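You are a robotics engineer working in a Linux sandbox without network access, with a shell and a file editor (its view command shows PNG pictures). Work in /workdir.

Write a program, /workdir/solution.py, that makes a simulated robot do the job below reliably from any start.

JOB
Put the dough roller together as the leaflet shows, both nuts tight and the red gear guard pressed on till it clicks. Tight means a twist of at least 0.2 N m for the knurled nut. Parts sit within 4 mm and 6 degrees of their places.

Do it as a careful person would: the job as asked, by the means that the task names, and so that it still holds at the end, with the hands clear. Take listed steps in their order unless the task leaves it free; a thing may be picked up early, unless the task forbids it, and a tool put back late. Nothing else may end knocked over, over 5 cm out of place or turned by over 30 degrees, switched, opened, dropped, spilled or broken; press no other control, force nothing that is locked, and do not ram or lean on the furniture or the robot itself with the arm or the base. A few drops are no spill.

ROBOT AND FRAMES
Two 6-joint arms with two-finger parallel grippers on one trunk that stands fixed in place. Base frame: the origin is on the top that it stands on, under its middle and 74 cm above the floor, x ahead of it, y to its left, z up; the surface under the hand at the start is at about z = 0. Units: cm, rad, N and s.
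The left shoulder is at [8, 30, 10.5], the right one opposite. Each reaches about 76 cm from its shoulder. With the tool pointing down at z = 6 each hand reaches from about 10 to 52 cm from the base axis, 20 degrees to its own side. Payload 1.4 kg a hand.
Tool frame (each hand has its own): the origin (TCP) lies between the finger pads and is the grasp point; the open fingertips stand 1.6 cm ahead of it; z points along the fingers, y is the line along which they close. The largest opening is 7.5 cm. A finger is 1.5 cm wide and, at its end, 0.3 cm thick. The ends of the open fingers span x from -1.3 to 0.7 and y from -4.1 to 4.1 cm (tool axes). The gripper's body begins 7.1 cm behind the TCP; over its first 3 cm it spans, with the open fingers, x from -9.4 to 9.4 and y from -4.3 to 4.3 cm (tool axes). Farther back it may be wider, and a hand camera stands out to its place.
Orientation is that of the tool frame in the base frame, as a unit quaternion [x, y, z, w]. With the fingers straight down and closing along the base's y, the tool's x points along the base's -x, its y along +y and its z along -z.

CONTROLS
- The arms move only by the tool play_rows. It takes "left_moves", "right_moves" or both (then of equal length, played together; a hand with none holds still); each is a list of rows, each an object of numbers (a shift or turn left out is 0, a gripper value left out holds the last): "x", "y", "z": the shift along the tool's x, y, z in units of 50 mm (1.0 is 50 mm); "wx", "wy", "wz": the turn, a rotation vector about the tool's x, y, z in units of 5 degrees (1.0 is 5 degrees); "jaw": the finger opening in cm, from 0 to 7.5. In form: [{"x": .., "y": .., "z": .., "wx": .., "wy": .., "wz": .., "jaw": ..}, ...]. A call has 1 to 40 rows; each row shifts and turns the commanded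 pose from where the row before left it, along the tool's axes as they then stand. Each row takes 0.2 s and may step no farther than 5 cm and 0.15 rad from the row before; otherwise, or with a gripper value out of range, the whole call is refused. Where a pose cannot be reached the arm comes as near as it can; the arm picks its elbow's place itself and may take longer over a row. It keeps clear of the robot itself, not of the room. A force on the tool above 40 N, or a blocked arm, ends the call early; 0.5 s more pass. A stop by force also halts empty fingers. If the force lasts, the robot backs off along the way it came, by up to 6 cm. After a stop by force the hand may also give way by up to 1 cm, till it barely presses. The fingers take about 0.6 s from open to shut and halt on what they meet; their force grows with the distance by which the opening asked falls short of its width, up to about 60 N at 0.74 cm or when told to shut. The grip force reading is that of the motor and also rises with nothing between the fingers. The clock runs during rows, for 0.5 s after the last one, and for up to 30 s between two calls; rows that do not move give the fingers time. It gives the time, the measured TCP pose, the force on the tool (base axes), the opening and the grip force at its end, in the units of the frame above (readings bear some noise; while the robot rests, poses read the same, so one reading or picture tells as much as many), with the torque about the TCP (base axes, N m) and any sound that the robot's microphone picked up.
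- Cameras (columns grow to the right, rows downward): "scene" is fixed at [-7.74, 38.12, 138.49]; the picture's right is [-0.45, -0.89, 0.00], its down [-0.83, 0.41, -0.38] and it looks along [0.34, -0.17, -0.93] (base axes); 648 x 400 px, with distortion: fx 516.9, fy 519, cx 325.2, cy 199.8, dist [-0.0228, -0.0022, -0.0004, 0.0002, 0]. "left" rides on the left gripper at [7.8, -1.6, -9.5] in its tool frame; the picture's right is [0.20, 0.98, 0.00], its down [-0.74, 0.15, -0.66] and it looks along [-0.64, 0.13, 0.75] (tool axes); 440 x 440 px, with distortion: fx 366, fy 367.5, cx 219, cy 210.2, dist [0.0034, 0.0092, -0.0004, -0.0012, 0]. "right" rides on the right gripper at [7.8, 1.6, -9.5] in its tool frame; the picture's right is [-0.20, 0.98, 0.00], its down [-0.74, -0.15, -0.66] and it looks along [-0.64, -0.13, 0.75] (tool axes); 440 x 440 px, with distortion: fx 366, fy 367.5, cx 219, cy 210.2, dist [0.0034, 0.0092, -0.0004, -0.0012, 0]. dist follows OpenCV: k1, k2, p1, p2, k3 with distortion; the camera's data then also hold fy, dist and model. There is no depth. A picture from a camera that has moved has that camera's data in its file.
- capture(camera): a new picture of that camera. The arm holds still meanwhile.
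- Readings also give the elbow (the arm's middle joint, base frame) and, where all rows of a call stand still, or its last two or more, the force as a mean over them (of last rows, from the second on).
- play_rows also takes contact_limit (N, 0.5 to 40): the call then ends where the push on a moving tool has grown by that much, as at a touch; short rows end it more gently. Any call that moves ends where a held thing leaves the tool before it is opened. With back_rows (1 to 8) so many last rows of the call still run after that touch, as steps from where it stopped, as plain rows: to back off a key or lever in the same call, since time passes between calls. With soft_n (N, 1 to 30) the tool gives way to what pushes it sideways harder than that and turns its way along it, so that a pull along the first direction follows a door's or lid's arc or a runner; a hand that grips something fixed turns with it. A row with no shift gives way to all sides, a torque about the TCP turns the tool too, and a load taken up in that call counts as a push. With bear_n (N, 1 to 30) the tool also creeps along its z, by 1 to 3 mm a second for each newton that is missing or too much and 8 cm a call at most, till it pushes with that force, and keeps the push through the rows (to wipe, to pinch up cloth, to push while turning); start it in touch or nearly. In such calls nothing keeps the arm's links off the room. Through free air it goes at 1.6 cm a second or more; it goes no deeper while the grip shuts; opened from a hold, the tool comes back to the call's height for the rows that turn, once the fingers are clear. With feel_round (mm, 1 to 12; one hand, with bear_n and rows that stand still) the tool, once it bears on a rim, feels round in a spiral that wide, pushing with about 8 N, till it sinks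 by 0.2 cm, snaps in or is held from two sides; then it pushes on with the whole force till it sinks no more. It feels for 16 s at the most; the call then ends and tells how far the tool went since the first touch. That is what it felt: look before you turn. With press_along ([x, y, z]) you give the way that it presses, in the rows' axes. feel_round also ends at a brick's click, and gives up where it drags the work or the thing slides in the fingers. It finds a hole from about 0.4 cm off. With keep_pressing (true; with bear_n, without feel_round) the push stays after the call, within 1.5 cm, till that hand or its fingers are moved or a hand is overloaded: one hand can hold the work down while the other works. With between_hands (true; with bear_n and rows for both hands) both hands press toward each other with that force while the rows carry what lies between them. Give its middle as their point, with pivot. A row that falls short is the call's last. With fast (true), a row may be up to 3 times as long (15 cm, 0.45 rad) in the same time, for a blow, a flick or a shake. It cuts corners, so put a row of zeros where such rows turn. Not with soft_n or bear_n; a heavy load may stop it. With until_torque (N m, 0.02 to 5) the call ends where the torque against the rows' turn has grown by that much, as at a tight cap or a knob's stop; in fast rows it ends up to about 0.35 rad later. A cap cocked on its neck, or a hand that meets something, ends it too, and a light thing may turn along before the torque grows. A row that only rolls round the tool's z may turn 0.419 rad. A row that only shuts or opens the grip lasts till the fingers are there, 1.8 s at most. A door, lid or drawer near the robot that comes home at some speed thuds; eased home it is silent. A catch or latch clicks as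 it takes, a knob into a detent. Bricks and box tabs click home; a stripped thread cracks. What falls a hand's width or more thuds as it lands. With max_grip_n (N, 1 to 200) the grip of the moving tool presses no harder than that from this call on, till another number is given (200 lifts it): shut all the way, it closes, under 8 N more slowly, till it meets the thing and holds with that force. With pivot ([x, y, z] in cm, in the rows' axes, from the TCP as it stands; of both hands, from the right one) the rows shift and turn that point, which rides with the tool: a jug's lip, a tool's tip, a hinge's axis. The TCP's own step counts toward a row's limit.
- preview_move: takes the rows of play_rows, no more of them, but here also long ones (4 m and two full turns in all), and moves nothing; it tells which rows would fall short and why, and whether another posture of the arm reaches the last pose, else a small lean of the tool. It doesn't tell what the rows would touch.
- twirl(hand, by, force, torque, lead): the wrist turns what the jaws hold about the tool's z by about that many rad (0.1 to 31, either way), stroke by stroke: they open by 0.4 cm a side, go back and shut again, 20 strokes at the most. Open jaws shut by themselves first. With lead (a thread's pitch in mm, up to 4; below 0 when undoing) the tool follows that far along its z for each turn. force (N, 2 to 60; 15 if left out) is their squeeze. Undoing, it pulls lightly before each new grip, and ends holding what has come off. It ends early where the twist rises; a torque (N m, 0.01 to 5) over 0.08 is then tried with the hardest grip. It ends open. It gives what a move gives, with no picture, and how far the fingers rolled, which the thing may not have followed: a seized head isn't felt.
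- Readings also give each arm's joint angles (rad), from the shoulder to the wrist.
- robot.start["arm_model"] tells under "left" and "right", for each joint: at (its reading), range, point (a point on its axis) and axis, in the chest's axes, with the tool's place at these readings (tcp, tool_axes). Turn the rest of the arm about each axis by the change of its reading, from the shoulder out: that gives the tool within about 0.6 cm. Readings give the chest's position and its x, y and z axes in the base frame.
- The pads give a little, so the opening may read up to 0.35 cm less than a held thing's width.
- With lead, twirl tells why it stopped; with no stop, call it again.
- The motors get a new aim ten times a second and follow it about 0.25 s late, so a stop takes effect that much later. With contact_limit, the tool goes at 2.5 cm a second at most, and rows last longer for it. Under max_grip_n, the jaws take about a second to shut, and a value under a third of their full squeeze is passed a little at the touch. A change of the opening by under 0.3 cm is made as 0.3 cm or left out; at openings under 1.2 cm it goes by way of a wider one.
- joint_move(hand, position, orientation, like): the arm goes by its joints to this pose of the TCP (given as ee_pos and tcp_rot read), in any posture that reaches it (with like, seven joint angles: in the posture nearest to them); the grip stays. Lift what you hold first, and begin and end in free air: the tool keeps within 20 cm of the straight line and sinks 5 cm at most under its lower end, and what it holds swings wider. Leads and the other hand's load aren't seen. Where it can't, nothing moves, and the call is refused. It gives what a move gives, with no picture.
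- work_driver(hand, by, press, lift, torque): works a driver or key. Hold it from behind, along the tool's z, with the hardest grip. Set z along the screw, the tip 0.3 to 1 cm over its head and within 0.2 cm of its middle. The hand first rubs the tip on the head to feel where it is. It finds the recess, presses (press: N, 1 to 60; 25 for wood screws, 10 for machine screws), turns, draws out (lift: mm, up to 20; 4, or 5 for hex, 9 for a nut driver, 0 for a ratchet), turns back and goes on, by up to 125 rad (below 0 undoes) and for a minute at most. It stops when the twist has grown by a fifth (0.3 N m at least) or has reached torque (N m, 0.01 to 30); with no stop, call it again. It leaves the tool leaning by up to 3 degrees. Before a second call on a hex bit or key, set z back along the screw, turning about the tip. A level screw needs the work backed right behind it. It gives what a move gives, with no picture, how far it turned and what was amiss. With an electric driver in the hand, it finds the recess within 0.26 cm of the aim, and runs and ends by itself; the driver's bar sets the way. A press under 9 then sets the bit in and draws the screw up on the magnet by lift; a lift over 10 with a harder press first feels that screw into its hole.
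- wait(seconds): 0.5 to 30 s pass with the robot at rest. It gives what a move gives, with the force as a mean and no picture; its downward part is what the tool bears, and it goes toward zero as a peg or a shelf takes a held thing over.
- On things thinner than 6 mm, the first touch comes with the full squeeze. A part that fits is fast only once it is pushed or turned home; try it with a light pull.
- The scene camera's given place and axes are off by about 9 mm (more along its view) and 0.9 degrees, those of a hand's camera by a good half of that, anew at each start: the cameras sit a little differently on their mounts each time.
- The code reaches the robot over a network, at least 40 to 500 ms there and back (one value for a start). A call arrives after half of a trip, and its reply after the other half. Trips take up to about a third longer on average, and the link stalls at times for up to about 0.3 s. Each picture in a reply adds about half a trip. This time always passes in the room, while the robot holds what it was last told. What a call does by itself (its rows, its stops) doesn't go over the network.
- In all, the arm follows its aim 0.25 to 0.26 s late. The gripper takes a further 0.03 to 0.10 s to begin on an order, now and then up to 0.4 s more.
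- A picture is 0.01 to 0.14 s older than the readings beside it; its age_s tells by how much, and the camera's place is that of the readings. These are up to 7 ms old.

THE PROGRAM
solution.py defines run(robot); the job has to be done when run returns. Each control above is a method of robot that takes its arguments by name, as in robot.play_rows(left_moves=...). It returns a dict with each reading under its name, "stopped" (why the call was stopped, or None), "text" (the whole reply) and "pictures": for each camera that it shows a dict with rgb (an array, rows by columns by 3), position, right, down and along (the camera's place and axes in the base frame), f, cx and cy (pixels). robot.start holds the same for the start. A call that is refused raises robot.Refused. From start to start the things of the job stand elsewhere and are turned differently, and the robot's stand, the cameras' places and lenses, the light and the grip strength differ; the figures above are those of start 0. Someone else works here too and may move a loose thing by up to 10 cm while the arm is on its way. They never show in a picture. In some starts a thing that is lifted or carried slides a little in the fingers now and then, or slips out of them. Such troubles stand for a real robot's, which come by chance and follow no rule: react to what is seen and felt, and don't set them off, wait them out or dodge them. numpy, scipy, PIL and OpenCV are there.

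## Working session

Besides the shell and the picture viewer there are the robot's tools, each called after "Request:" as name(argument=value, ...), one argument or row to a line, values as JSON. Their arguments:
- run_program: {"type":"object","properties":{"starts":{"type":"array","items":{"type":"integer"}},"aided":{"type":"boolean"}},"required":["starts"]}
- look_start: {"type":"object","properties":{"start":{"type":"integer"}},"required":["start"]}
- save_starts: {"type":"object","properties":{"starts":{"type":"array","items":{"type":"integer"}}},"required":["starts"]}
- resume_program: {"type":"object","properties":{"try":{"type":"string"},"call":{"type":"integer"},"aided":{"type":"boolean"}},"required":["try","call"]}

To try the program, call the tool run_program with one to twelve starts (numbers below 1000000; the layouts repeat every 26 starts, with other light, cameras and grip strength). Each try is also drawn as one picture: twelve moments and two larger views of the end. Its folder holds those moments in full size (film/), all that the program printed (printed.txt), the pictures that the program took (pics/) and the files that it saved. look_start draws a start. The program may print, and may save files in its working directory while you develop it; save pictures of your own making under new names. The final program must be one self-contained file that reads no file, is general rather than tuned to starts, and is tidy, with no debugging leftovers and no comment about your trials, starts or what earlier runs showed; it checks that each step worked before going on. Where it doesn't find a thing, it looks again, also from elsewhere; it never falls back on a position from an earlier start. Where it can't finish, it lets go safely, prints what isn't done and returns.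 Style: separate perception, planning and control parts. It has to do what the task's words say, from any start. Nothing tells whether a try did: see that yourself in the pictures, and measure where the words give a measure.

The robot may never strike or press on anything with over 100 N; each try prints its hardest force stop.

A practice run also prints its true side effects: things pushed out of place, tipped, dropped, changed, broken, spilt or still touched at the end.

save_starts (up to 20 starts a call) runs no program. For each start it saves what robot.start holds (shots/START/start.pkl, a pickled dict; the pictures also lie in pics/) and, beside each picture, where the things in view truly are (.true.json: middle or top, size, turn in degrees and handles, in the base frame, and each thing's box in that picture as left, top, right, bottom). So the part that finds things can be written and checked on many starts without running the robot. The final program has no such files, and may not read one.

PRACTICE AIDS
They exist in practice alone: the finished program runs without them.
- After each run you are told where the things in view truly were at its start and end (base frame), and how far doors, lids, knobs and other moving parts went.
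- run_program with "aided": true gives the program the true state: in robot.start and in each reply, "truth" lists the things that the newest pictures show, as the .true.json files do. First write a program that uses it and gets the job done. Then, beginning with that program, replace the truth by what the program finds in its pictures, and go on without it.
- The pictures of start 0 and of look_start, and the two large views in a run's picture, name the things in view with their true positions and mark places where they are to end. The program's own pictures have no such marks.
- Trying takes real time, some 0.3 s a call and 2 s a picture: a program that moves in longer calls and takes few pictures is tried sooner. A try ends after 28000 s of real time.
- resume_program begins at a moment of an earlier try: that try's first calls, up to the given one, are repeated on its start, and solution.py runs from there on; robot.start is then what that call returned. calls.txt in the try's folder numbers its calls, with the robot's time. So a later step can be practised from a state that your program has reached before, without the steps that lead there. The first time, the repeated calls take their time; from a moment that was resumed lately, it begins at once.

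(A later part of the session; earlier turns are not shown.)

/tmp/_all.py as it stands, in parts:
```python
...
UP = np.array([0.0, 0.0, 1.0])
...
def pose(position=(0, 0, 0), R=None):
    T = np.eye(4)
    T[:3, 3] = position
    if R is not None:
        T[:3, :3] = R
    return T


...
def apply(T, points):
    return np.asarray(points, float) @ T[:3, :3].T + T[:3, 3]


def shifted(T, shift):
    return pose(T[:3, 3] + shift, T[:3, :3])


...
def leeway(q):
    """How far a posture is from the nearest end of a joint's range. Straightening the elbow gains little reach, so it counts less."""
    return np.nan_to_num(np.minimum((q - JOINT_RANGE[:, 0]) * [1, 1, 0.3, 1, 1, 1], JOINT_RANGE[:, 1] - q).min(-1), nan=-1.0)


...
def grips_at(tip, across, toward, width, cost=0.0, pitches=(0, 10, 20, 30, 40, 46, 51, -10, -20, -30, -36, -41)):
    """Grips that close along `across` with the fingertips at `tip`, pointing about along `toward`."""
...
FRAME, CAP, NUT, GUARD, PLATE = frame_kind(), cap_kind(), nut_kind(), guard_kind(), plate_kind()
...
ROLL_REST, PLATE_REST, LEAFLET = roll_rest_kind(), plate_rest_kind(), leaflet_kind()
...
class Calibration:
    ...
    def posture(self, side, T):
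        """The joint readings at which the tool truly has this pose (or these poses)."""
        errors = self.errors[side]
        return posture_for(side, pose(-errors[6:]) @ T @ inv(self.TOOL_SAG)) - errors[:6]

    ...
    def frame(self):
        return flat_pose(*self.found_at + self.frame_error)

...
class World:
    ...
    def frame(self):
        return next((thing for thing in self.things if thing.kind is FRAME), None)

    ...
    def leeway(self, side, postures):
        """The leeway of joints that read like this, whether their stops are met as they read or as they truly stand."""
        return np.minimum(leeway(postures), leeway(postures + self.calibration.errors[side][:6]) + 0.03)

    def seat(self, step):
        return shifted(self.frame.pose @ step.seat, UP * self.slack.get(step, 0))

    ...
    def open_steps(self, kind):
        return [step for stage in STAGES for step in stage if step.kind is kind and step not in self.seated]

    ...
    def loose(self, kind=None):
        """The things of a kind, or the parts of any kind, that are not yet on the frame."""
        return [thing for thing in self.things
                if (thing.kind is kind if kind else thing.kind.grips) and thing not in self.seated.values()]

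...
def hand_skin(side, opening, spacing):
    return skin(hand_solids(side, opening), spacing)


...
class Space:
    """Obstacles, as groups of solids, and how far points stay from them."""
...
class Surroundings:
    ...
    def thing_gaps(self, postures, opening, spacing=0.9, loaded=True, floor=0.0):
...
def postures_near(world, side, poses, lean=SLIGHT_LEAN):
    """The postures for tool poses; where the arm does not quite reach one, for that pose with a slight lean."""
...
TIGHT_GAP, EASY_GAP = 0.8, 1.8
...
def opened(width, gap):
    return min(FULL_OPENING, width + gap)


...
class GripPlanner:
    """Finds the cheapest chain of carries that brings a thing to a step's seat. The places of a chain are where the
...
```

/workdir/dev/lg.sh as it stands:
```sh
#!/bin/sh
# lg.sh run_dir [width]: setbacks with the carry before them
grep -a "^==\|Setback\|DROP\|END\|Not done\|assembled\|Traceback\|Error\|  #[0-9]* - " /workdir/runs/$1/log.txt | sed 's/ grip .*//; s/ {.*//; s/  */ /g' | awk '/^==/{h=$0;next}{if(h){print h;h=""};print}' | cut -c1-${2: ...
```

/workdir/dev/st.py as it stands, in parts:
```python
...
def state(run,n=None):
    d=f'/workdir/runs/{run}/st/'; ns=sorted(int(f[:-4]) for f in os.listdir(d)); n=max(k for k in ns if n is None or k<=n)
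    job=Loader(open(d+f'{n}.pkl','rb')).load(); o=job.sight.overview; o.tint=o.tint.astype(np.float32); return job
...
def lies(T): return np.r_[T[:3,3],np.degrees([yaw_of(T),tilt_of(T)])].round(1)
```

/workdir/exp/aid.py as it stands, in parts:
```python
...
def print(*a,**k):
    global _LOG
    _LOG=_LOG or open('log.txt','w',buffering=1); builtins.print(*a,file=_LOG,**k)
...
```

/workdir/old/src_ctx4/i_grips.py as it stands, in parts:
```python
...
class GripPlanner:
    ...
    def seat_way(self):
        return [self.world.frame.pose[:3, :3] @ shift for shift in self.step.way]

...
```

Request:
run_program(
  starts=[83,52,68,43,47,48,75,76,51],
)

```text
start 83: the program ran to its end; ended at 1782 s after 780 calls; force stops 0; side effects: none; picture: runs/035_start83/film.png
truly, at the start (base frame, cm): roller frame middle [56.4, 17.0, 6.9], turned 92.0 degrees; short bearing middle [35.5, 21.1, 1.2], turned 67.0 degrees; tall bearing middle [52.9, -1.5, 2.1], turned -175.0 degrees; bearing cap middle [18.2, 19.9, 0.6], turned -157.0 degrees; short bearing middle [28.9, 6.2, 1.2], turned 177.0 degrees; tall bearing middle [33.0, -29.5, 2.1], turned -87.0 degrees; bearing cap middle [16.7, 3.0, 0.6], turned -9.0 degrees; plain roll middle [38.2, 38.6, 4.6], turned -79.0 degrees; handwheel roll middle [46.7, 42.5, 4.6], turned -79.0 degrees; feed plate middle [24.7, -28.4, 0.9], turned 92.0 degrees; feed plate middle [50.2, -18.1, 1.6], turned 106.0 degrees; knurled nut middle [24.2, 17.0, 0.9], turned -66.0 degrees; knurled nut middle [37.9, 63.5, 0.9], turned 98.0 degrees; gear guard middle [26.3, 42.1, 6.0], turned -179.0 degrees; roll rest middle [42.6, 40.5, 2.4], turned -79.0 degrees; plate rest middle [39.2, -14.2, 0.6], turned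 -66.0 degrees
truly, at the end (base frame, cm): roller frame middle [56.4, 16.9, 6.9], turned 92.0 degrees; tall bearing middle [56.2, 22.9, 9.0], turned -88.0 degrees; bearing cap middle [56.7, 8.7, 11.8], turned -88.0 degrees; tall bearing middle [56.8, 8.5, 9.0], turned -88.0 degrees; bearing cap middle [56.2, 22.7, 11.8], turned 93.0 degrees; plain roll middle [56.5, 16.8, 6.1], turned 92.0 degrees; handwheel roll middle [56.5, 14.4, 10.3], turned 92.0 degrees; feed plate middle [49.8, 15.5, 8.3], turned -88.0 degrees; feed plate middle [50.2, -18.1, 1.6], turned 106.0 degrees; knurled nut middle [58.7, 22.9, 13.2], turned -36.0 degrees; knurled nut middle [59.2, 8.7, 13.2], turned -5.0 degrees; gear guard middle [56.1, 25.8, 7.4], turned 92.0 degrees; roll rest middle [41.6, 40.2, 2.4], turned -79.0 degrees
GAVE UP

start 52: the program ran to its end; ended at 1281 s after 564 calls; force stops 0; side effects: none; picture: runs/035_start52/film.png
truly, at the start (base frame, cm): roller frame middle [27.2, 17.2, 6.9], turned 6.0 degrees; short bearing middle [44.7, 8.1, 1.2], turned 172.0 degrees; tall bearing middle [12.9, -16.4, 2.1], turned 131.0 degrees; bearing cap middle [31.6, -13.8, 0.6], turned 146.0 degrees; short bearing middle [36.9, -27.8, 1.2], turned 112.0 degrees; tall bearing middle [38.7, -19.5, 2.1], turned 130.0 degrees; bearing cap middle [28.9, -0.5, 0.6], turned 78.0 degrees; plain roll middle [44.7, 39.1, 4.6], turned -78.0 degrees; handwheel roll middle [53.0, 43.2, 4.6], turned -78.0 degrees; feed plate middle [60.1, -13.0, 0.9], turned -74.0 degrees; feed plate middle [56.2, 12.6, 0.9], turned 168.0 degrees; knurled nut middle [17.9, 0.3, 0.9], turned -168.0 degrees; knurled nut middle [24.3, 39.5, 0.9], turned -46.0 degrees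; gear guard middle [20.7, 52.4, 6.0], turned -96.0 degrees; roll rest middle [49.0, 41.1, 2.4], turned -78.0 degrees; plate rest middle [48.4, -10.3, 0.6], turned -85.0 degrees
truly, at the end (base frame, cm): roller frame middle [27.1, 17.2, 6.9], turned 6.0 degrees; short bearing middle [32.9, 17.7, 5.7], turned -174.0 degrees; tall bearing middle [33.0, 17.8, 9.0], turned -174.0 degrees; bearing cap middle [33.0, 17.7, 11.8], turned -174.0 degrees; tall bearing middle [18.7, 16.4, 9.0], turned -174.0 degrees; bearing cap middle [18.8, 16.4, 11.8], turned 6.0 degrees; plain roll middle [27.0, 17.1, 6.1], turned 6.0 degrees; handwheel roll middle [24.9, 17.1, 10.3], turned 6.0 degrees; feed plate middle [25.3, 23.6, 8.3], turned 6.0 degrees; feed plate middle [26.5, 10.4, 8.3], turned 6.0 degrees; knurled nut middle [33.2, 15.3, 13.2], turned -175.0 degrees; knurled nut middle [19.1, 13.8, 13.2], turned 170.0 degrees; gear guard middle [36.0, 18.1, 7.4], turned 6.0 degrees; roll rest middle [48.2, 40.5, 2.4], turned -78.0 degrees

start 68: the program ran to its end; ended at 1157 s after 507 calls; force stops 0; side effects: none; picture: runs/035_start68/film.png
truly, at the start (base frame, cm): roller frame middle [28.7, 10.2, 6.9], turned -87.0 degrees; short bearing middle [49.4, 8.3, 1.2], turned -24.0 degrees; tall bearing middle [6.5, -11.1, 2.1], turned -12.0 degrees; bearing cap middle [11.6, 11.7, 0.6], turned 55.0 degrees; short bearing middle [14.6, 1.8, 1.2], turned 48.0 degrees; tall bearing middle [18.5, -22.2, 2.1], turned 42.0 degrees; bearing cap middle [29.2, -27.8, 0.6], turned 126.0 degrees; plain roll middle [38.4, 33.4, 4.6], turned -77.0 degrees; handwheel roll middle [46.7, 37.6, 4.6], turned -77.0 degrees; feed plate middle [28.3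, -17.5, 0.9], turned -93.0 degrees; feed plate middle [46.6, -10.6, 2.1], turned 61.0 degrees; knurled nut middle [16.0, 37.6, 0.9], turned 175.0 degrees; knurled nut middle [30.1, 54.7, 0.9], turned 12.0 degrees; gear guard middle [23.1, 34.9, 6.0], turned 96.0 degrees; plate rest middle [48.3, -12.2, 0.6], turned -100.0 degrees; roll rest middle [42.7, 35.5, 2.4], turned -77.0 degrees
truly, at the end (base frame, cm): roller frame middle [28.7, 10.2, 6.9], turned -87.0 degrees; bearing cap middle [28.4, 18.5, 11.8], turned 93.0 degrees; bearing cap middle [29.1, 4.3, 11.8], turned 93.0 degrees; plain roll middle [28.7, 10.3, 6.1], turned -87.0 degrees; handwheel roll middle [28.7, 12.8, 10.3], turned -87.0 degrees; feed plate middle [35.3, 11.7, 8.3], turned -87.0 degrees; feed plate middle [22.1, 11.2, 8.3], turned 92.0 degrees; knurled nut middle [26.5, 4.2, 13.2], turned -91.0 degrees; knurled nut middle [25.8, 18.4, 13.2], turned -163.0 degrees; gear guard middle [29.2, 1.3, 7.4], turned -87.0 degrees; roll rest middle [42.6, 35.5, 2.4], turned -77.0 degrees

start 43: the program ran to its end; ended at 1549 s after 616 calls; force stops 0; side effects: none; picture: runs/035_start43/film.png
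truly, at the start (base frame, cm): roller frame middle [32.9, 33.4, 6.9], turned -92.0 degrees; short bearing middle [41.8, 1.0, 1.2], turned -162.0 degrees; bearing cap middle [18.7, 9.2, 0.6], turned -179.0 degrees; short bearing middle [40.4, 18.0, 1.2], turned -111.0 degrees; tall bearing middle [48.1, 0.8, 2.1], turned -61.0 degrees; bearing cap middle [20.1, -11.3, 0.6], turned 136.0 degrees; plain roll middle [29.0, 67.5, 4.6], turned -97.0 degrees; handwheel roll middle [38.2, 68.7, 4.6], turned -97.0 degrees; feed plate middle [32.8, 10.1, 0.9], turned 91.0 degrees; feed plate middle [50.6, 26.5, 0.9], turned -67.0 degrees; knurled nut middle [39.7, 48.8, 0.9], turned 123.0 degrees; knurled nut middle [48.8, 45.4, 0.9], turned 108.0 degrees; gear guard middle [11.2, 63.8, 6.0], turned 106.0 degrees; plate rest middle [44.6, 10.0, 0.6], turned -90.0 degrees; rolling pin middle [66.6, -23.0, 2.8], turned 0.0 degrees; leaflet middle [75.1, 38.0, 13.3], turned -89.0 degrees
truly, at the end (base frame, cm): roller frame middle [32.8, 33.4, 6.9], turned -92.0 degrees; tall bearing middle [32.6, 27.5, 9.0], turned 88.0 degrees; bearing cap middle [33.2, 41.7, 11.8], turned -92.0 degrees; bearing cap middle [32.6, 27.6, 11.8], turned -92.0 degrees; plain roll middle [32.9, 33.7, 6.1], turned -92.0 degrees; handwheel roll middle [32.9, 35.8, 10.3], turned -92.0 degrees; feed plate middle [39.5, 34.3, 8.3], turned 88.0 degrees; feed plate middle [26.3, 34.9, 8.3], turned 88.0 degrees; knurled nut middle [30.1, 27.6, 13.2], turned -12.0 degrees; knurled nut middle [30.6, 41.8, 13.2], turned 80.0 degrees; gear guard middle [32.5, 24.5, 7.4], turned -92.0 degrees; roll rest middle [33.5, 67.8, 2.4], turned -97.0 degrees

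start 47: the program ran to its end; ended at 821 s after 348 calls; force stops 0; side effects: none; picture: runs/035_start47/film.png
truly, at the start (base frame, cm): roller frame middle [29.5, 5.1, 6.9], turned -33.0 degrees; short bearing middle [49.0, 0.4, 1.2], turned 172.0 degrees; tall bearing middle [34.1, -46.6, 2.1], turned 151.0 degrees; bearing cap middle [23.2, -15.8, 0.6], turned -175.0 degrees; short bearing middle [23.0, -23.6, 1.2], turned 123.0 degrees; tall bearing middle [13.4, -34.3, 2.1], turned 5.0 degrees; plain roll middle [36.6, 30.9, 4.6], turned -88.0 degrees; handwheel roll middle [45.5, 33.4, 4.6], turned -88.0 degrees; feed plate middle [31.2, -22.7, 2.1], turned -76.0 degrees; feed plate middle [52.8, -29.2, 1.7], turned -67.0 degrees; knurled nut middle [54.6, 11.6, 0.9], turned 48.0 degrees; knurled nut middle [22.6, 23.9, 0.9], turned 73.0 degrees; gear guard middle [35.6, 47.6, 6.0], turned 32.0 degrees; roll rest middle [41.2, 32.1, 2.4], turned -88.0 degrees; plate rest middle [54.0, -20.5, 0.6], turned -111.0 degrees; rolling pin middle [66.6, -53.0, 2.8], turned 0.0 degrees
truly, at the end (base frame, cm): roller frame middle [29.5, 5.1, 6.9], turned -33.0 degrees; tall bearing middle [22.6, 9.7, 9.0], turned 147.0 degrees; bearing cap middle [22.7, 9.7, 11.8], turned 146.0 degrees; tall bearing middle [34.5, 1.9, 9.0], turned -33.0 degrees; plain roll middle [29.4, 5.0, 6.1], turned -33.0 degrees; handwheel roll middle [27.7, 6.4, 10.3], turned -33.0 degrees; feed plate middle [31.2, -22.7, 2.1], turned -76.0 degrees; feed plate middle [52.8, -29.2, 1.7], turned -67.0 degrees; knurled nut middle [54.6, 11.6, 0.9], turned 48.0 degrees; knurled nut middle [22.6, 23.9, 0.9], turned 73.0 degrees; gear guard middle [35.6,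 47.6, 6.0], turned 32.0 degrees; roll rest middle [41.2, 32.1, 2.4], turned -88.0 degrees
GAVE UP

start 48: the program ran to its end; ended at 1218 s after 541 calls; force stops 0; side effects: none; picture: runs/035_start48/film.png
truly, at the start (base frame, cm): roller frame middle [36.6, 18.3, 6.9], turned -90.0 degrees; short bearing middle [10.9, -4.5, 1.2], turned -176.0 degrees; tall bearing middle [20.4, 10.6, 2.1], turned -168.0 degrees; bearing cap middle [40.9, -27.8, 0.6], turned 25.0 degrees; short bearing middle [42.7, -0.5, 1.2], turned -37.0 degrees; tall bearing middle [19.8, -17.5, 2.1], turned 23.0 degrees; bearing cap middle [32.3, -4.1, 0.6], turned 51.0 degrees; plain roll middle [34.0, 42.6, 4.6], turned -91.0 degrees; handwheel roll middle [43.0, 44.7, 4.6], turned -91.0 degrees; feed plate middle [58.5, 13.3, 0.9], turned 110.0 degrees; feed plate middle [57.3, -8.5, 0.9], turned -105.0 degrees; knurled nut middle [54.1, 49.4, 0.9], turned -95.0 degrees; knurled nut middle [26.3, 35.4, 0.9], turned -20.0 degrees; gear guard middle [21.2, 22.9, 6.0], turned -7.0 degrees; roll rest middle [38.6, 43.6, 2.4], turned -91.0 degrees; plate rest middle [44.6, -10.0, 0.6], turned -90.0 degrees
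truly, at the end (base frame, cm): roller frame middle [36.6, 18.3, 6.9], turned -90.0 degrees; tall bearing middle [36.7, 26.7, 9.0], turned -90.0 degrees; bearing cap middle [36.5, 12.5, 11.8], turned 90.0 degrees; bearing cap middle [36.6, 26.7, 11.8], turned 89.0 degrees; plain roll middle [36.6, 18.5, 6.1], turned -91.0 degrees; handwheel roll middle [36.7, 20.7, 10.3], turned -91.0 degrees; feed plate middle [43.3, 19.4, 8.3], turned 90.0 degrees; feed plate middle [30.1, 19.6, 8.3], turned -91.0 degrees; knurled nut middle [34.1, 12.4, 13.2], turned -179.0 degrees; knurled nut middle [34.2, 26.6, 13.2], turned 7.0 degrees; gear guard middle [36.6, 9.4, 7.4], turned -90.0 degrees; roll rest middle [38.6, 43.6, 2.4], turned -91.0 degrees

start 75: the program ran to its end; ended at 1534 s after 754 calls; force stops 0; side effects: none; picture: runs/035_start75/film.png
truly, at the start (base frame, cm): roller frame middle [53.2, -19.1, 6.9], turned 101.0 degrees; short bearing middle [59.0, -40.9, 1.2], turned -84.0 degrees; tall bearing middle [30.4, -44.4, 2.1], turned 71.0 degrees; bearing cap middle [22.3, -12.1, 0.6], turned 117.0 degrees; short bearing middle [37.6, -31.2, 1.2], turned 126.0 degrees; bearing cap middle [17.6, -62.3, 0.6], turned 149.0 degrees; plain roll middle [42.1, 10.3, 4.6], turned -59.0 degrees; handwheel roll middle [48.7, 16.9, 4.6], turned -59.0 degrees; feed plate middle [30.1, -19.9, 0.9], turned -179.0 degrees; feed plate middle [41.6, -52.7, 0.9], turned -177.0 degrees; knurled nut middle [21.7, 25.9, 0.9], turned 165.0 degrees; knurled nut middle [29.3, 4.7, 0.9], turned 156.0 degrees; gear guard middle [19.9, 7.8, 6.0], turned 164.0 degrees; plate rest middle [44.6, -40.0, 0.6], turned -90.0 degrees; roll rest middle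 [45.5, 13.6, 2.4], turned -59.0 degrees; leaflet middle [76.5, -10.8, 13.3], turned -88.0 degrees
truly, at the end (base frame, cm): roller frame middle [53.6, -19.3, 6.9], turned 103.0 degrees; tall bearing middle [52.4, -13.5, 9.0], turned 103.0 degrees; bearing cap middle [55.6, -27.5, 11.8], turned 103.0 degrees; tall bearing middle [55.6, -27.4, 9.0], turned 103.0 degrees; bearing cap middle [52.2, -13.5, 11.8], turned -77.0 degrees; plain roll middle [53.7, -19.3, 6.1], turned 103.0 degrees; handwheel roll middle [54.2, -21.5, 10.3], turned 103.0 degrees; feed plate middle [47.5, -22.1, 8.3], turned 103.0 degrees; feed plate middle [60.3, -19.0, 8.3], turned -77.0 degrees; knurled nut middle [57.9, -26.9, 13.2], turned 66.0 degrees; knurled nut middle [54.7, -13.0, 13.2], turned 94.0 degrees; gear guard middle [51.6, -10.6, 7.4], turned 103.0 degrees; plate rest middle [44.6, -40.0, 0.6], turned -90.0 degrees

start 76: the program ran to its end; ended at 1656 s after 754 calls; force stops 2, the hardest at 40 N; side effects: none; picture: runs/035_start76/film.png
truly, at the start (base frame, cm): roller frame middle [22.9, 5.9, 6.9], turned 59.0 degrees; short bearing middle [14.6, -31.5, 1.2], turned 132.0 degrees; tall bearing middle [31.9, -24.5, 2.1], turned 103.0 degrees; bearing cap middle [10.5, -11.2, 0.6], turned -82.0 degrees; short bearing middle [50.1, -11.2, 1.2], turned -18.0 degrees; tall bearing middle [66.4, -18.2, 2.1], turned -59.0 degrees; bearing cap middle [34.4, -31.4, 0.6], turned -91.0 degrees; plain roll middle [44.8, 22.8, 4.6], turned -103.0 degrees; handwheel roll middle [54.1, 23.0, 4.6], turned -103.0 degrees; feed plate middle [54.4, 5.3, 0.9], turned 3.0 degrees; feed plate middle [47.6, -32.1, 1.7], turned 95.0 degrees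; knurled nut middle [25.2, 24.3, 0.9], turned 47.0 degrees; knurled nut middle [27.0, 30.9, 0.9], turned -54.0 degrees; plate rest middle [43.5, -23.0, 0.6], turned -88.0 degrees; roll rest middle [49.5, 22.8, 2.4], turned -103.0 degrees; rolling pin middle [66.6, -53.0, 2.8], turned 0.0 degrees
truly, at the end (base frame, cm): roller frame middle [22.9, 5.9, 6.9], turned 59.0 degrees; tall bearing middle [18.6, -1.2, 9.0], turned 59.0 degrees; bearing cap middle [25.8, 10.9, 11.8], turned 59.0 degrees; tall bearing middle [26.0, 10.9, 9.0], turned 59.0 degrees; bearing cap middle [18.4, -1.3, 11.8], turned -122.0 degrees; plain roll middle [22.8, 5.9, 6.1], turned 58.0 degrees; handwheel roll middle [21.7, 3.8, 10.3], turned 59.0 degrees; feed plate middle [27.9, 1.4, 8.3], turned 58.0 degrees; feed plate middle [16.6, 8.3, 8.3], turned -121.0 degrees; knurled nut middle [20.6, -2.5, 13.2], turned 101.0 degrees; knurled nut middle [28.0, 9.6, 13.3], turned -61.0 degrees; gear guard middle [27.5, 13.5, 7.4], turned 59.0 degrees

start 51: the program ran to its end; ended at 1344 s after 550 calls; force stops 0; side effects: none; picture: runs/035_start51/film.png
truly, at the start (base frame, cm): roller frame middle [18.2, 12.2, 6.9], turned 179.0 degrees; short bearing middle [51.1, 29.4, 1.2], turned -140.0 degrees; tall bearing middle [26.4, -15.8, 2.1], turned -80.0 degrees; bearing cap middle [38.9, 7.1, 0.6], turned -89.0 degrees; short bearing middle [32.5, 28.3, 1.2], turned -22.0 degrees; tall bearing middle [47.9, -12.3, 2.1], turned -130.0 degrees; bearing cap middle [31.7, -7.7, 0.6], turned 177.0 degrees; plain roll middle [34.3, 54.2, 4.6], turned -85.0 degrees; handwheel roll middle [43.1, 57.2, 4.6], turned -85.0 degrees; feed plate middle [41.4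, 19.2, 0.9], turned -88.0 degrees; feed plate middle [57.6, -4.1, 0.9], turned -106.0 degrees; knurled nut middle [15.2, 42.3, 0.9], turned 40.0 degrees; knurled nut middle [34.5, 20.4, 0.9], turned -57.0 degrees; gear guard middle [56.1, 52.0, 6.0], turned -32.0 degrees; roll rest middle [38.8, 55.6, 2.4], turned -85.0 degrees; rolling pin middle [66.6, -33.0, 2.8], turned 0.0 degrees
truly, at the end (base frame, cm): roller frame middle [18.2, 12.2, 6.9], turned 179.0 degrees; tall bearing middle [12.3, 12.4, 9.0], turned -2.0 degrees; bearing cap middle [12.4, 12.4, 11.8], turned 179.0 degrees; tall bearing middle [26.6, 12.1, 9.0], turned -1.0 degrees; bearing cap middle [26.6, 12.2, 11.8], turned 179.0 degrees; plain roll middle [18.3, 12.1, 6.1], turned 179.0 degrees; handwheel roll middle [20.6, 12.2, 10.3], turned 179.0 degrees; feed plate middle [19.3, 5.6, 8.3], turned 179.0 degrees; feed plate middle [19.7, 18.7, 8.3], turned 179.0 degrees; knurled nut middle [26.6, 14.6, 13.2], turned 29.0 degrees; knurled nut middle [12.4, 14.9, 13.2], turned -108.0 degrees; gear guard middle [9.3, 12.4, 7.4], turned 179.0 degrees; roll rest middle [38.1, 55.5, 2.4], turned -85.0 degrees
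```

```bash
cd /workdir; for s in 83 52 68 43 47 48 75 76 51; do echo "--- $s"; dev/lg.sh 035_start$s 120; done
```

```text
--- 83
== #95 t212 carry tall bearing left cost 9.3 final from [ 53. -1.7 -0.1 -175.6 0.5] to [ 56.5 22.8 6.9 -88.3 0. ]
Setback: the tall bearing does not sit well between the fingers
== #705 t1453 carry plate left cost 3.5 final from [ 37.8 2. 0.2 -122.3 0.3] to [ 50.4 15.8 7.6 -87.7 0. ]
Setback: no way to bring the plate to its place
Setback: no way to bring the plate to its place
Setback: no way to bring the plate to its place
Setback: no way to bring the plate to its place
Setback: no way to bring the plate to its place
Setback: no way to bring the plate to its place
Setback: no way to bring the plate to its place
Setback: no way to bring the plate to its place
Setback: no way to bring the plate to its place
Setback: no way to bring the plate to its place
Setback: no way to bring the plate to its place
Not done: gave up (dev)
END calls 780 pics 236 t 1781.9 cpu 371
--- 52
== #153 t345 carry handwheel roll left cost 2.8 final from [ 52.8 42.9 4.5 -77.2 14.9] to [25.8 17.3 10.3 5.9 0. ]
Setback: the handwheel roll does not sit in its place
== #364 t820 carry nut left cost 2.8 final from [17.5 -0. -0.1 32.4 0.7] to [ 33.1 15.5 12.4 125.9 0. ]
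 #372 DROP nut [17.4 -0.1 2.5 32.3 1.2] in frame [-10.1 -16.4 2.5 26.3 1.2]
Setback: the nut slipped out of the fingers
== #536 t1224 carry plate right cost 7.9 final from [ 60.2 -13.2 -0.5 -73.6 0.5] to [25.2 23.8 7.6 6.1 0. ]
The dough roller is assembled.
END calls 564 pics 186 t 1281.1 cpu 183
--- 68
== #476 t1085 carry plate right cost 4.6 final from [ 47.6 -10.2 1.3 62.1 0.9] to [22.7 11.4 7.6 94. 0. ]
The dough roller is assembled.
END calls 507 pics 168 t 1157.4 cpu 155
--- 43
== #55 t138 carry short bearing left cost 3.0 final from [ 41.5 0.4 0.1 -161.9 1.7] to [ 33.1 41.6 4.5 -92. 0. ]
Setback: the short bearing does not go in
== #323 t759 carry nut left cost 2.8 final from [ 40. 52.4 0.1 -90.3 0.8] to [ 30.7 41.6 12.4 168. 0. ]
Setback: the nut is not where the hand expects it
 #328 - nut [ 40. 52.4 0.1 -90.3 0.8]
== #596 t1488 carry plate left cost 3.4 final from [ 50.6 26.2 0.2 112.5 0.7] to [ 26.3 34.8 7.6 -91.9 0. ]
The dough roller is assembled.
END calls 616 pics 207 t 1548.7 cpu 213
--- 47
== #141 t312 carry tall bearing right cost 8.9 stop from [ 14.5 -35.4 -0. -173.8 0.4] to [ 26. -32. -0. -147.2 0. ]
Setback: the fingers do not get round the tall bearing
== #159 t354 carry tall bearing right cost 8.3 stop from [ 14.3 -36. 0.1 6.5 1. ] to [ 14. -12. -0. 95. 0.]
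Setback: the fingers do not get round the tall bearing
== #241 t521 carry cap left cost 3.5 final from [ 23.6 -16.1 0.4 -174.6 0.6] to [ 22.7 9.6 11.2 147.3 0. ]
 #268 - cap [ 7.9 -65.6 -0. 90. 0. ]
Setback: the cap is not where it was
 #275 - cap [ 19.1 -65.4 -0. 90. 0. ]
Setback: the cap is not where it was
 #283 - cap [ -6.1 -23.4 -0. 0. 0. ]
Setback: the cap is not where it was
 #291 - cap [ -6.4 -13.4 0.9 0. 90. ]
Setback: the cap is not where it was
 #298 - cap [ -6.1 -20.3 -0. 0. 0. ]
Setback: the cap is not where it was
 #306 - cap [ -6.4 -26.4 0.9 0. 90. ]
Setback: the cap is not where it was
 #314 - cap [ 29.9 64.8 -0. 160. 0. ]
Setback: the cap is not where it was
Setback: the left arm fell short
 #333 - cap [ -6.4 -36.7 0.9 0. 90. ]
Setback: the cap is not where it was
 #346 - cap [57. 56.9 0.9 20. 90. ]
Setback: the cap is not where it was
Not done: gave up (dev)
END calls 348 pics 130 t 820.9 cpu 185
--- 48
== #36 t81 carry short bearing left cost 3.3 final from [ 42.1 -1. 0.1 142.5 1.3] to [ 36.5 12.4 4.5 -90.3 0. ]
Setback: the short bearing is not where the hand expects it
 #41 - short bearing [ 42.1 -1. 0.1 142.5 1.3]
== #506 t1149 carry plate right cost 6.2 final from [57.2 -8.7 -0. 75.2 0.4] to [30.1 19.5 7.6 89.7 0. ]
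The dough roller is assembled.
END calls 541 pics 186 t 1218.4 cpu 173
--- 75
== #64 t133 carry plain roll right cost 4.2 final from [ 41.2 11.4 4.9 -59.6 30. ] to [ 53.2 -20.3 6.1 101.2 15. ]
Setback: the plain roll does not go in
== #261 t534 carry handwheel roll right cost 5.5 final from [ 49. 16. 4.9 -58.4 45. ] to [ 53.7 -20.5 10.3 103.2 15. ]
 #271 DROP handwheel roll [ 53.5 8.2 18. -78. 49.8] in frame [ 28. -6.4 18. 178.7 49.8]
Setback: the handwheel roll slipped out of the fingers
 #274 - handwheel roll [ 53.5 8.2 4.2 -78. 49.8]
== #736 t1489 carry plate right cost 11.2 final from [ 41.1 -53.1 0.1 -176.5 0.8] to [ 60.1 -19. 7.6 -76.9 0. ]
The dough roller is assembled.
END calls 754 pics 238 t 1533.9 cpu 215
--- 76
== #201 t437 carry handwheel roll left cost 2.9 final from [ 54.1 22. 4.3 -103. 14.9] to [22.4 4.8 10.3 58. 15. ]
Setback: the handwheel roll does not sit in its place
 #229 - handwheel roll [21.5 4. 11.7 57.1 2.6]
Setback: the handwheel roll is not where it was
== #239 hunt handwheel roll
 #246 - handwheel roll [ 30.6 2.2 4.6 -121.6 0. ]
Setback: the handwheel roll is not where it was
== #418 t992 carry nut left cost 3.1 final from [ 25.4 24.3 -0.1 -154.8 0.3] to [ 20.7 -2.5 12.4 118.1 0. ]
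Setback: the nut is not where the hand expects it
 #423 - nut [ 25.4 24.3 -0.1 -154.8 0.3]
== #521 t1286 carry guard left cost 4.7 final from [ 27.7 44.5 -0.1 -95.8 0.9] to [27.7 13.4 1.4 58.1 0. ]
Setback: the guard does not click
== #735 t1623 carry plate left cost 4.2 final from [54.6 4.8 0.1 2.9 0.7] to [27.9 1.4 7.6 57.8 0. ]
The dough roller is assembled.
END calls 754 pics 228 t 1656.4 cpu 243
--- 51
== #176 t399 carry cap left cost 2.9 final from [39. 7.1 0.1 90.6 1.1] to [12.5 12.4 11.2 -1.4 0. ]
 #184 DROP cap [39.1 7.4 2.3 90.9 0.8] in frame [-19.6 4.3 2.3 -87.7 0.8]
Setback: the cap slipped out of the fingers
== #529 t1296 carry plate left cost 7.5 final from [58.2 -3.8 0.3 74. 0.6] to [19.7 19. 7.6 -1. 0. ]
The dough roller is assembled.
END calls 550 pics 183 t 1343.5 cpu 196
```

```bash
cd /workdir/dev; cat > _t.py <<'E'
from st import *
job=state('035_start83'); W=job.world; th=W.loose(PLATE)[0]; step=W.open_steps(PLATE)[0]
print(lies(W.frame.pose),lies(W.seat(step)),{s:np.r_[np.degrees(e[:6]),e[6:]].round(1) for s,e in W.calibration.errors.items()})
P=GripPlanner(W,th,step)
rows=[]
for i,(side,g) in enumerate(P.grips):
    for t in range(2):
        T=P.places[1,1]@P.twins[t]@g.pose
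        q=W.calibration.posture(side,np.array([T,shifted(T,P.seat_way[0])])); lw=W.leeway(side,q)
        q2=postures_near(W,side,np.array([T,shifted(T,P.seat_way[0])])); lw2=W.leeway(side,q2)
        if lw2.min()>-0.05:
            gap=P.now[side].thing_gaps(q2,opened(g.width,TIGHT_GAP),0.35,loaded=False,floor=-np.inf)
            rows.append((gap.min(),side,g.width,g.pose[:3,3].round(1),np.degrees(np.arcsin(np.hypot(*T[:2,2]))).round(0),np.sign(T[2,0]),lw.round(2),lw2.round(2),np.degrees(q2[0]).round(0),P.costs[1,1,i,t].round(1)))
for r in sorted(rows,key=lambda r:-r[0])[:25]: print(round(r[0],2),*r[1:])
E
python _t.py
```

```text
[57.  15.9  0.  92.3  0. ] [63.6 16.2  7.6 92.3  0. ] {'left': array([-0.6, -0. ,  0.3, -2.1,  0.3,  1.9, -0.5, -0.1,  0.2]), 'right': array([-0.7,  0.2, -0.4, -3.1, -1.8,  0.4, -0.8, -0.1,  0.1])}
-0.16 left 0.4 [-5.6  1.1  2.4] 36.0 -1.0 [-0.06 -1.  ] [0.08 0.04] [10. 52. 41. 49. 96.  7.] 5.9
-0.16 left 0.4 [ 5.6 -1.1  2.4] 36.0 -1.0 [-0.06 -1.  ] [0.08 0.04] [10. 52. 41. 49. 96.  7.] 5.9
-0.27 left 0.4 [-5.6  1.   2.3] 40.0 -1.0 [0.09 0.06] [0.09 0.06] [10. 51. 44. 48. 97.  7.] 2.0
-0.27 left 0.4 [ 5.6 -1.   2.3] 40.0 -1.0 [0.09 0.06] [0.09 0.06] [10. 51. 44. 48. 97.  7.] 2.0
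-0.38 left 0.4 [-5.6  0.1  2.4] 36.0 -1.0 [ 0.05 -0.02] [0.05 0.09] [10. 55. 35. 57. 96.  7.] 4.7
-0.38 left 0.4 [ 5.6 -0.1  2.4] 36.0 -1.0 [ 0.05 -0.02] [0.05 0.09] [10. 55. 35. 57. 96.  7.] 4.7
-0.4 left 0.4 [ 5.6 -0.   2.3] 40.0 -1.0 [0.13 0.1 ] [0.13 0.1 ] [10. 47. 50. 45. 97.  7.] 1.3
-0.4 left 0.4 [-5.6  0.   2.3] 40.0 -1.0 [0.13 0.1 ] [0.13 0.1 ] [10. 47. 50. 45. 97.  7.] 1.3
-0.45 left 0.4 [-5.6 -0.9  2.4] 36.0 -1.0 [0.09 0.06] [0.09 0.06] [10. 50. 44. 53. 97.  8.] 1.9
-0.45 left 0.4 [5.6 0.9 2.4] 36.0 -1.0 [0.09 0.06] [0.09 0.06] [10. 50. 44. 53. 97.  8.] 1.9
-0.45 left 0.4 [-5.6 -0.8  2.4] 32.0 -1.0 [-0.05 -1.  ] [0.08 0.04] [10. 51. 41. 54. 96.  8.] 5.7
-0.45 left 0.4 [5.6 0.8 2.4] 32.0 -1.0 [-0.05 -1.  ] [0.08 0.04] [10. 51. 41. 54. 96.  8.] 5.7
-0.47 left 0.4 [-5.6 -0.   2.3] 40.0 -1.0 [-1. -1.] [ 0.04 -0.03] [ 22.  57.  34.  50. 105.  16.] inf
-0.47 left 0.4 [5.6 0.  2.3] 40.0 -1.0 [-1. -1.] [ 0.04 -0.03] [ 22.  57.  34.  50. 105.  16.] inf
-0.49 left 0.4 [-5.6 -1.   2.3] 40.0 -1.0 [0.16 0.13] [0.16 0.13] [10. 44. 56. 42. 97.  7.] 1.0
-0.49 left 0.4 [5.6 1.  2.3] 40.0 -1.0 [0.16 0.13] [0.16 0.13] [10. 44. 56. 42. 97.  7.] 1.0
-0.49 left 0.4 [-5.6  2.   2.3] 40.0 -1.0 [ 0.05 -0.  ] [0.05 0.09] [ 22.  55.  36.  53. 105.  17.] 4.2
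-0.49 left 0.4 [5.6 2.  2.3] 40.0 -1.0 [0.19 0.16] [0.19 0.16] [10. 41. 61. 40. 98.  8.] 0.8
-0.49 left 0.4 [-5.6 -2.   2.3] 40.0 -1.0 [0.19 0.16] [0.19 0.16] [10. 41. 61. 40. 98.  8.] 0.8
-0.49 left 0.4 [ 5.6 -2.   2.3] 40.0 -1.0 [ 0.05 -0.  ] [0.05 0.09] [ 22.  55.  36.  53. 105.  17.] 4.2
-0.51 left 0.4 [-5.6 -1.9  2.4] 36.0 -1.0 [0.13 0.1 ] [0.13 0.1 ] [10. 46. 50. 50. 97.  8.] 1.1
-0.51 left 0.4 [5.6 1.9 2.4] 36.0 -1.0 [0.13 0.1 ] [0.13 0.1 ] [10. 46. 50. 50. 97.  8.] 1.1
-0.57 left 0.4 [-5.6  1.   2.3] 40.0 -1.0 [-0.02 -1.  ] [0.09 0.05] [ 22.  53.  42.  46. 105.  17.] 6.0
-0.57 left 0.4 [ 5.6 -1.   2.3] 40.0 -1.0 [-0.02 -1.  ] [0.09 0.05] [ 22.  53.  42.  46. 105.  17.] 6.0
-0.58 left 0.4 [-5.6 -1.8  2.4] 32.0 -1.0 [ 0.05 -0.02] [0.05 0.09] [10. 54. 35. 62. 96.  8.] 4.6
```

View /workdir/runs/035_start83/film.png

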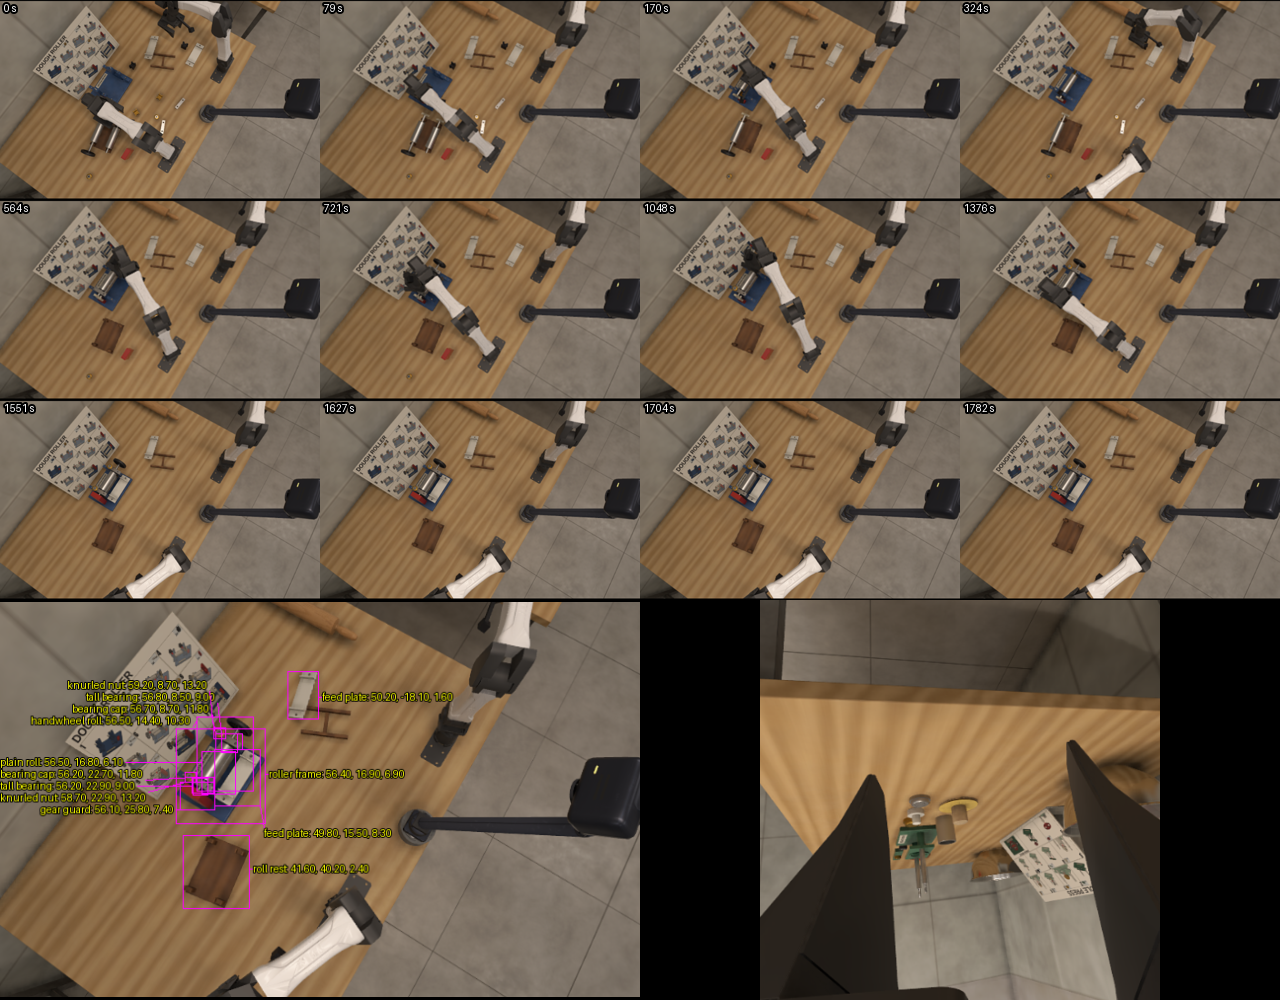

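```bash
cd /workdir/dev; cat > _t.py <<'E'
from st import *
job=state('035_start83'); W=job.world; th=W.loose(PLATE)[0]; step=W.open_steps(PLATE)[0]
seat=W.seat(step); side='left'
print([(t.kind.name,lies(t.pose)) for t in W.things if t.kind is LEAFLET])
for y in (-1,-1.5,-2,-2.3):
  for p in (32,36,40,44,48):
    g=[g for g in grips_at((5.6,y,0.68),X,-Z,0.4,0,(p,)) if (seat@g.pose)[2,0]<0 and (seat@g.pose)[0,2]>0][0]
    out=[]
    for up in (0,0.5,1.7):
        T=shifted(seat@g.pose,UP*up); q=W.calibration.posture(side,T)
        pts=apply(T,hand_skin(side,1.2,0.35))
        gaps=sorted((round(float(Space([t.bulk]).gaps(pts)),2),t.kind.name) for t in W.things if t is not th)
        out.append((float(W.leeway(side,q).round(2)),*gaps[0],*(gaps[1] if up==0 else ())))
    print(y,p,*out)
E
python _t.py
```

```text
[('leaflet', array([ 68. ,  11.9,  -0. , -90.1,   0. ]))]
-1 32 (-1.0, -0.08, 'nut', 0.28, 'frame') (-1.0, 0.04, 'nut') (-1.0, 0.51, 'nut')
-1 36 (0.05, -0.38, 'nut', 0.21, 'frame') (0.03, -0.21, 'nut') (-0.02, 0.24, 'nut')
-1 40 (0.13, -0.4, 'nut', -0.11, 'frame') (0.12, -0.47, 'nut') (0.1, -0.02, 'nut')
-1 44 (0.19, -0.47, 'nut', -0.18, 'cap') (0.18, -0.46, 'nut') (0.16, -0.27, 'nut')
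-1 48 (0.23, -0.46, 'cap', -0.45, 'nut') (0.23, -0.46, 'nut') (0.21, -0.39, 'nut')
-1.5 32 (-1.0, 0.2, 'nut', 0.48, 'frame') (-1.0, 0.37, 'nut') (-1.0, 0.82, 'nut')
-1.5 36 (0.01, -0.14, 'nut', 0.44, 'frame') (-0.01, 0.11, 'nut') (-1.0, 0.53, 'nut')
-1.5 40 (0.11, -0.38, 'nut', 0.24, 'frame') (0.1, -0.18, 'nut') (0.08, 0.25, 'nut')
-1.5 44 (0.17, -0.46, 'nut', -0.1, 'frame') (0.17, -0.46, 'nut') (0.15, -0.01, 'nut')
-1.5 48 (0.22, -0.47, 'nut', -0.24, 'cap') (0.22, -0.46, 'nut') (0.2, -0.25, 'nut')
-2 32 (-1.0, 0.46, 'nut', 0.71, 'cap') (-1.0, 0.7, 'nut') (-1.0, 1.12, 'nut')
-2 36 (-0.06, 0.07, 'nut', 0.7, 'frame') (-1.0, 0.36, 'nut') (-1.0, 0.83, 'nut')
-2 40 (0.09, -0.27, 'nut', 0.52, 'cap') (0.08, 0.02, 'nut') (0.06, 0.53, 'nut')
-2 44 (0.16, -0.46, 'nut', 0.17, 'frame') (0.15, -0.3, 'nut') (0.13, 0.26, 'nut')
-2 48 (0.21, -0.43, 'nut', -0.13, 'frame') (0.2, -0.46, 'nut') (0.19, 0.0, 'nut')
-2.3 32 (-1.0, 0.67, 'nut', 0.71, 'cap') (-1.0, 0.76, 'cap') (-1.0, 1.26, 'nut')
-2.3 36 (-1.0, 0.27, 'nut', 0.71, 'cap') (-1.0, 0.48, 'nut') (-1.0, 0.99, 'nut')
-2.3 40 (0.08, -0.1, 'nut', 0.64, 'frame') (0.07, 0.12, 'nut') (0.04, 0.71, 'cap')
-2.3 44 (0.15, -0.45, 'nut', 0.26, 'frame') (0.14, -0.21, 'nut') (0.12, 0.43, 'nut')
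-2.3 48 (0.2, -0.43, 'nut', -0.13, 'frame') (0.2, -0.46, 'nut') (0.18, 0.12, 'nut')
```

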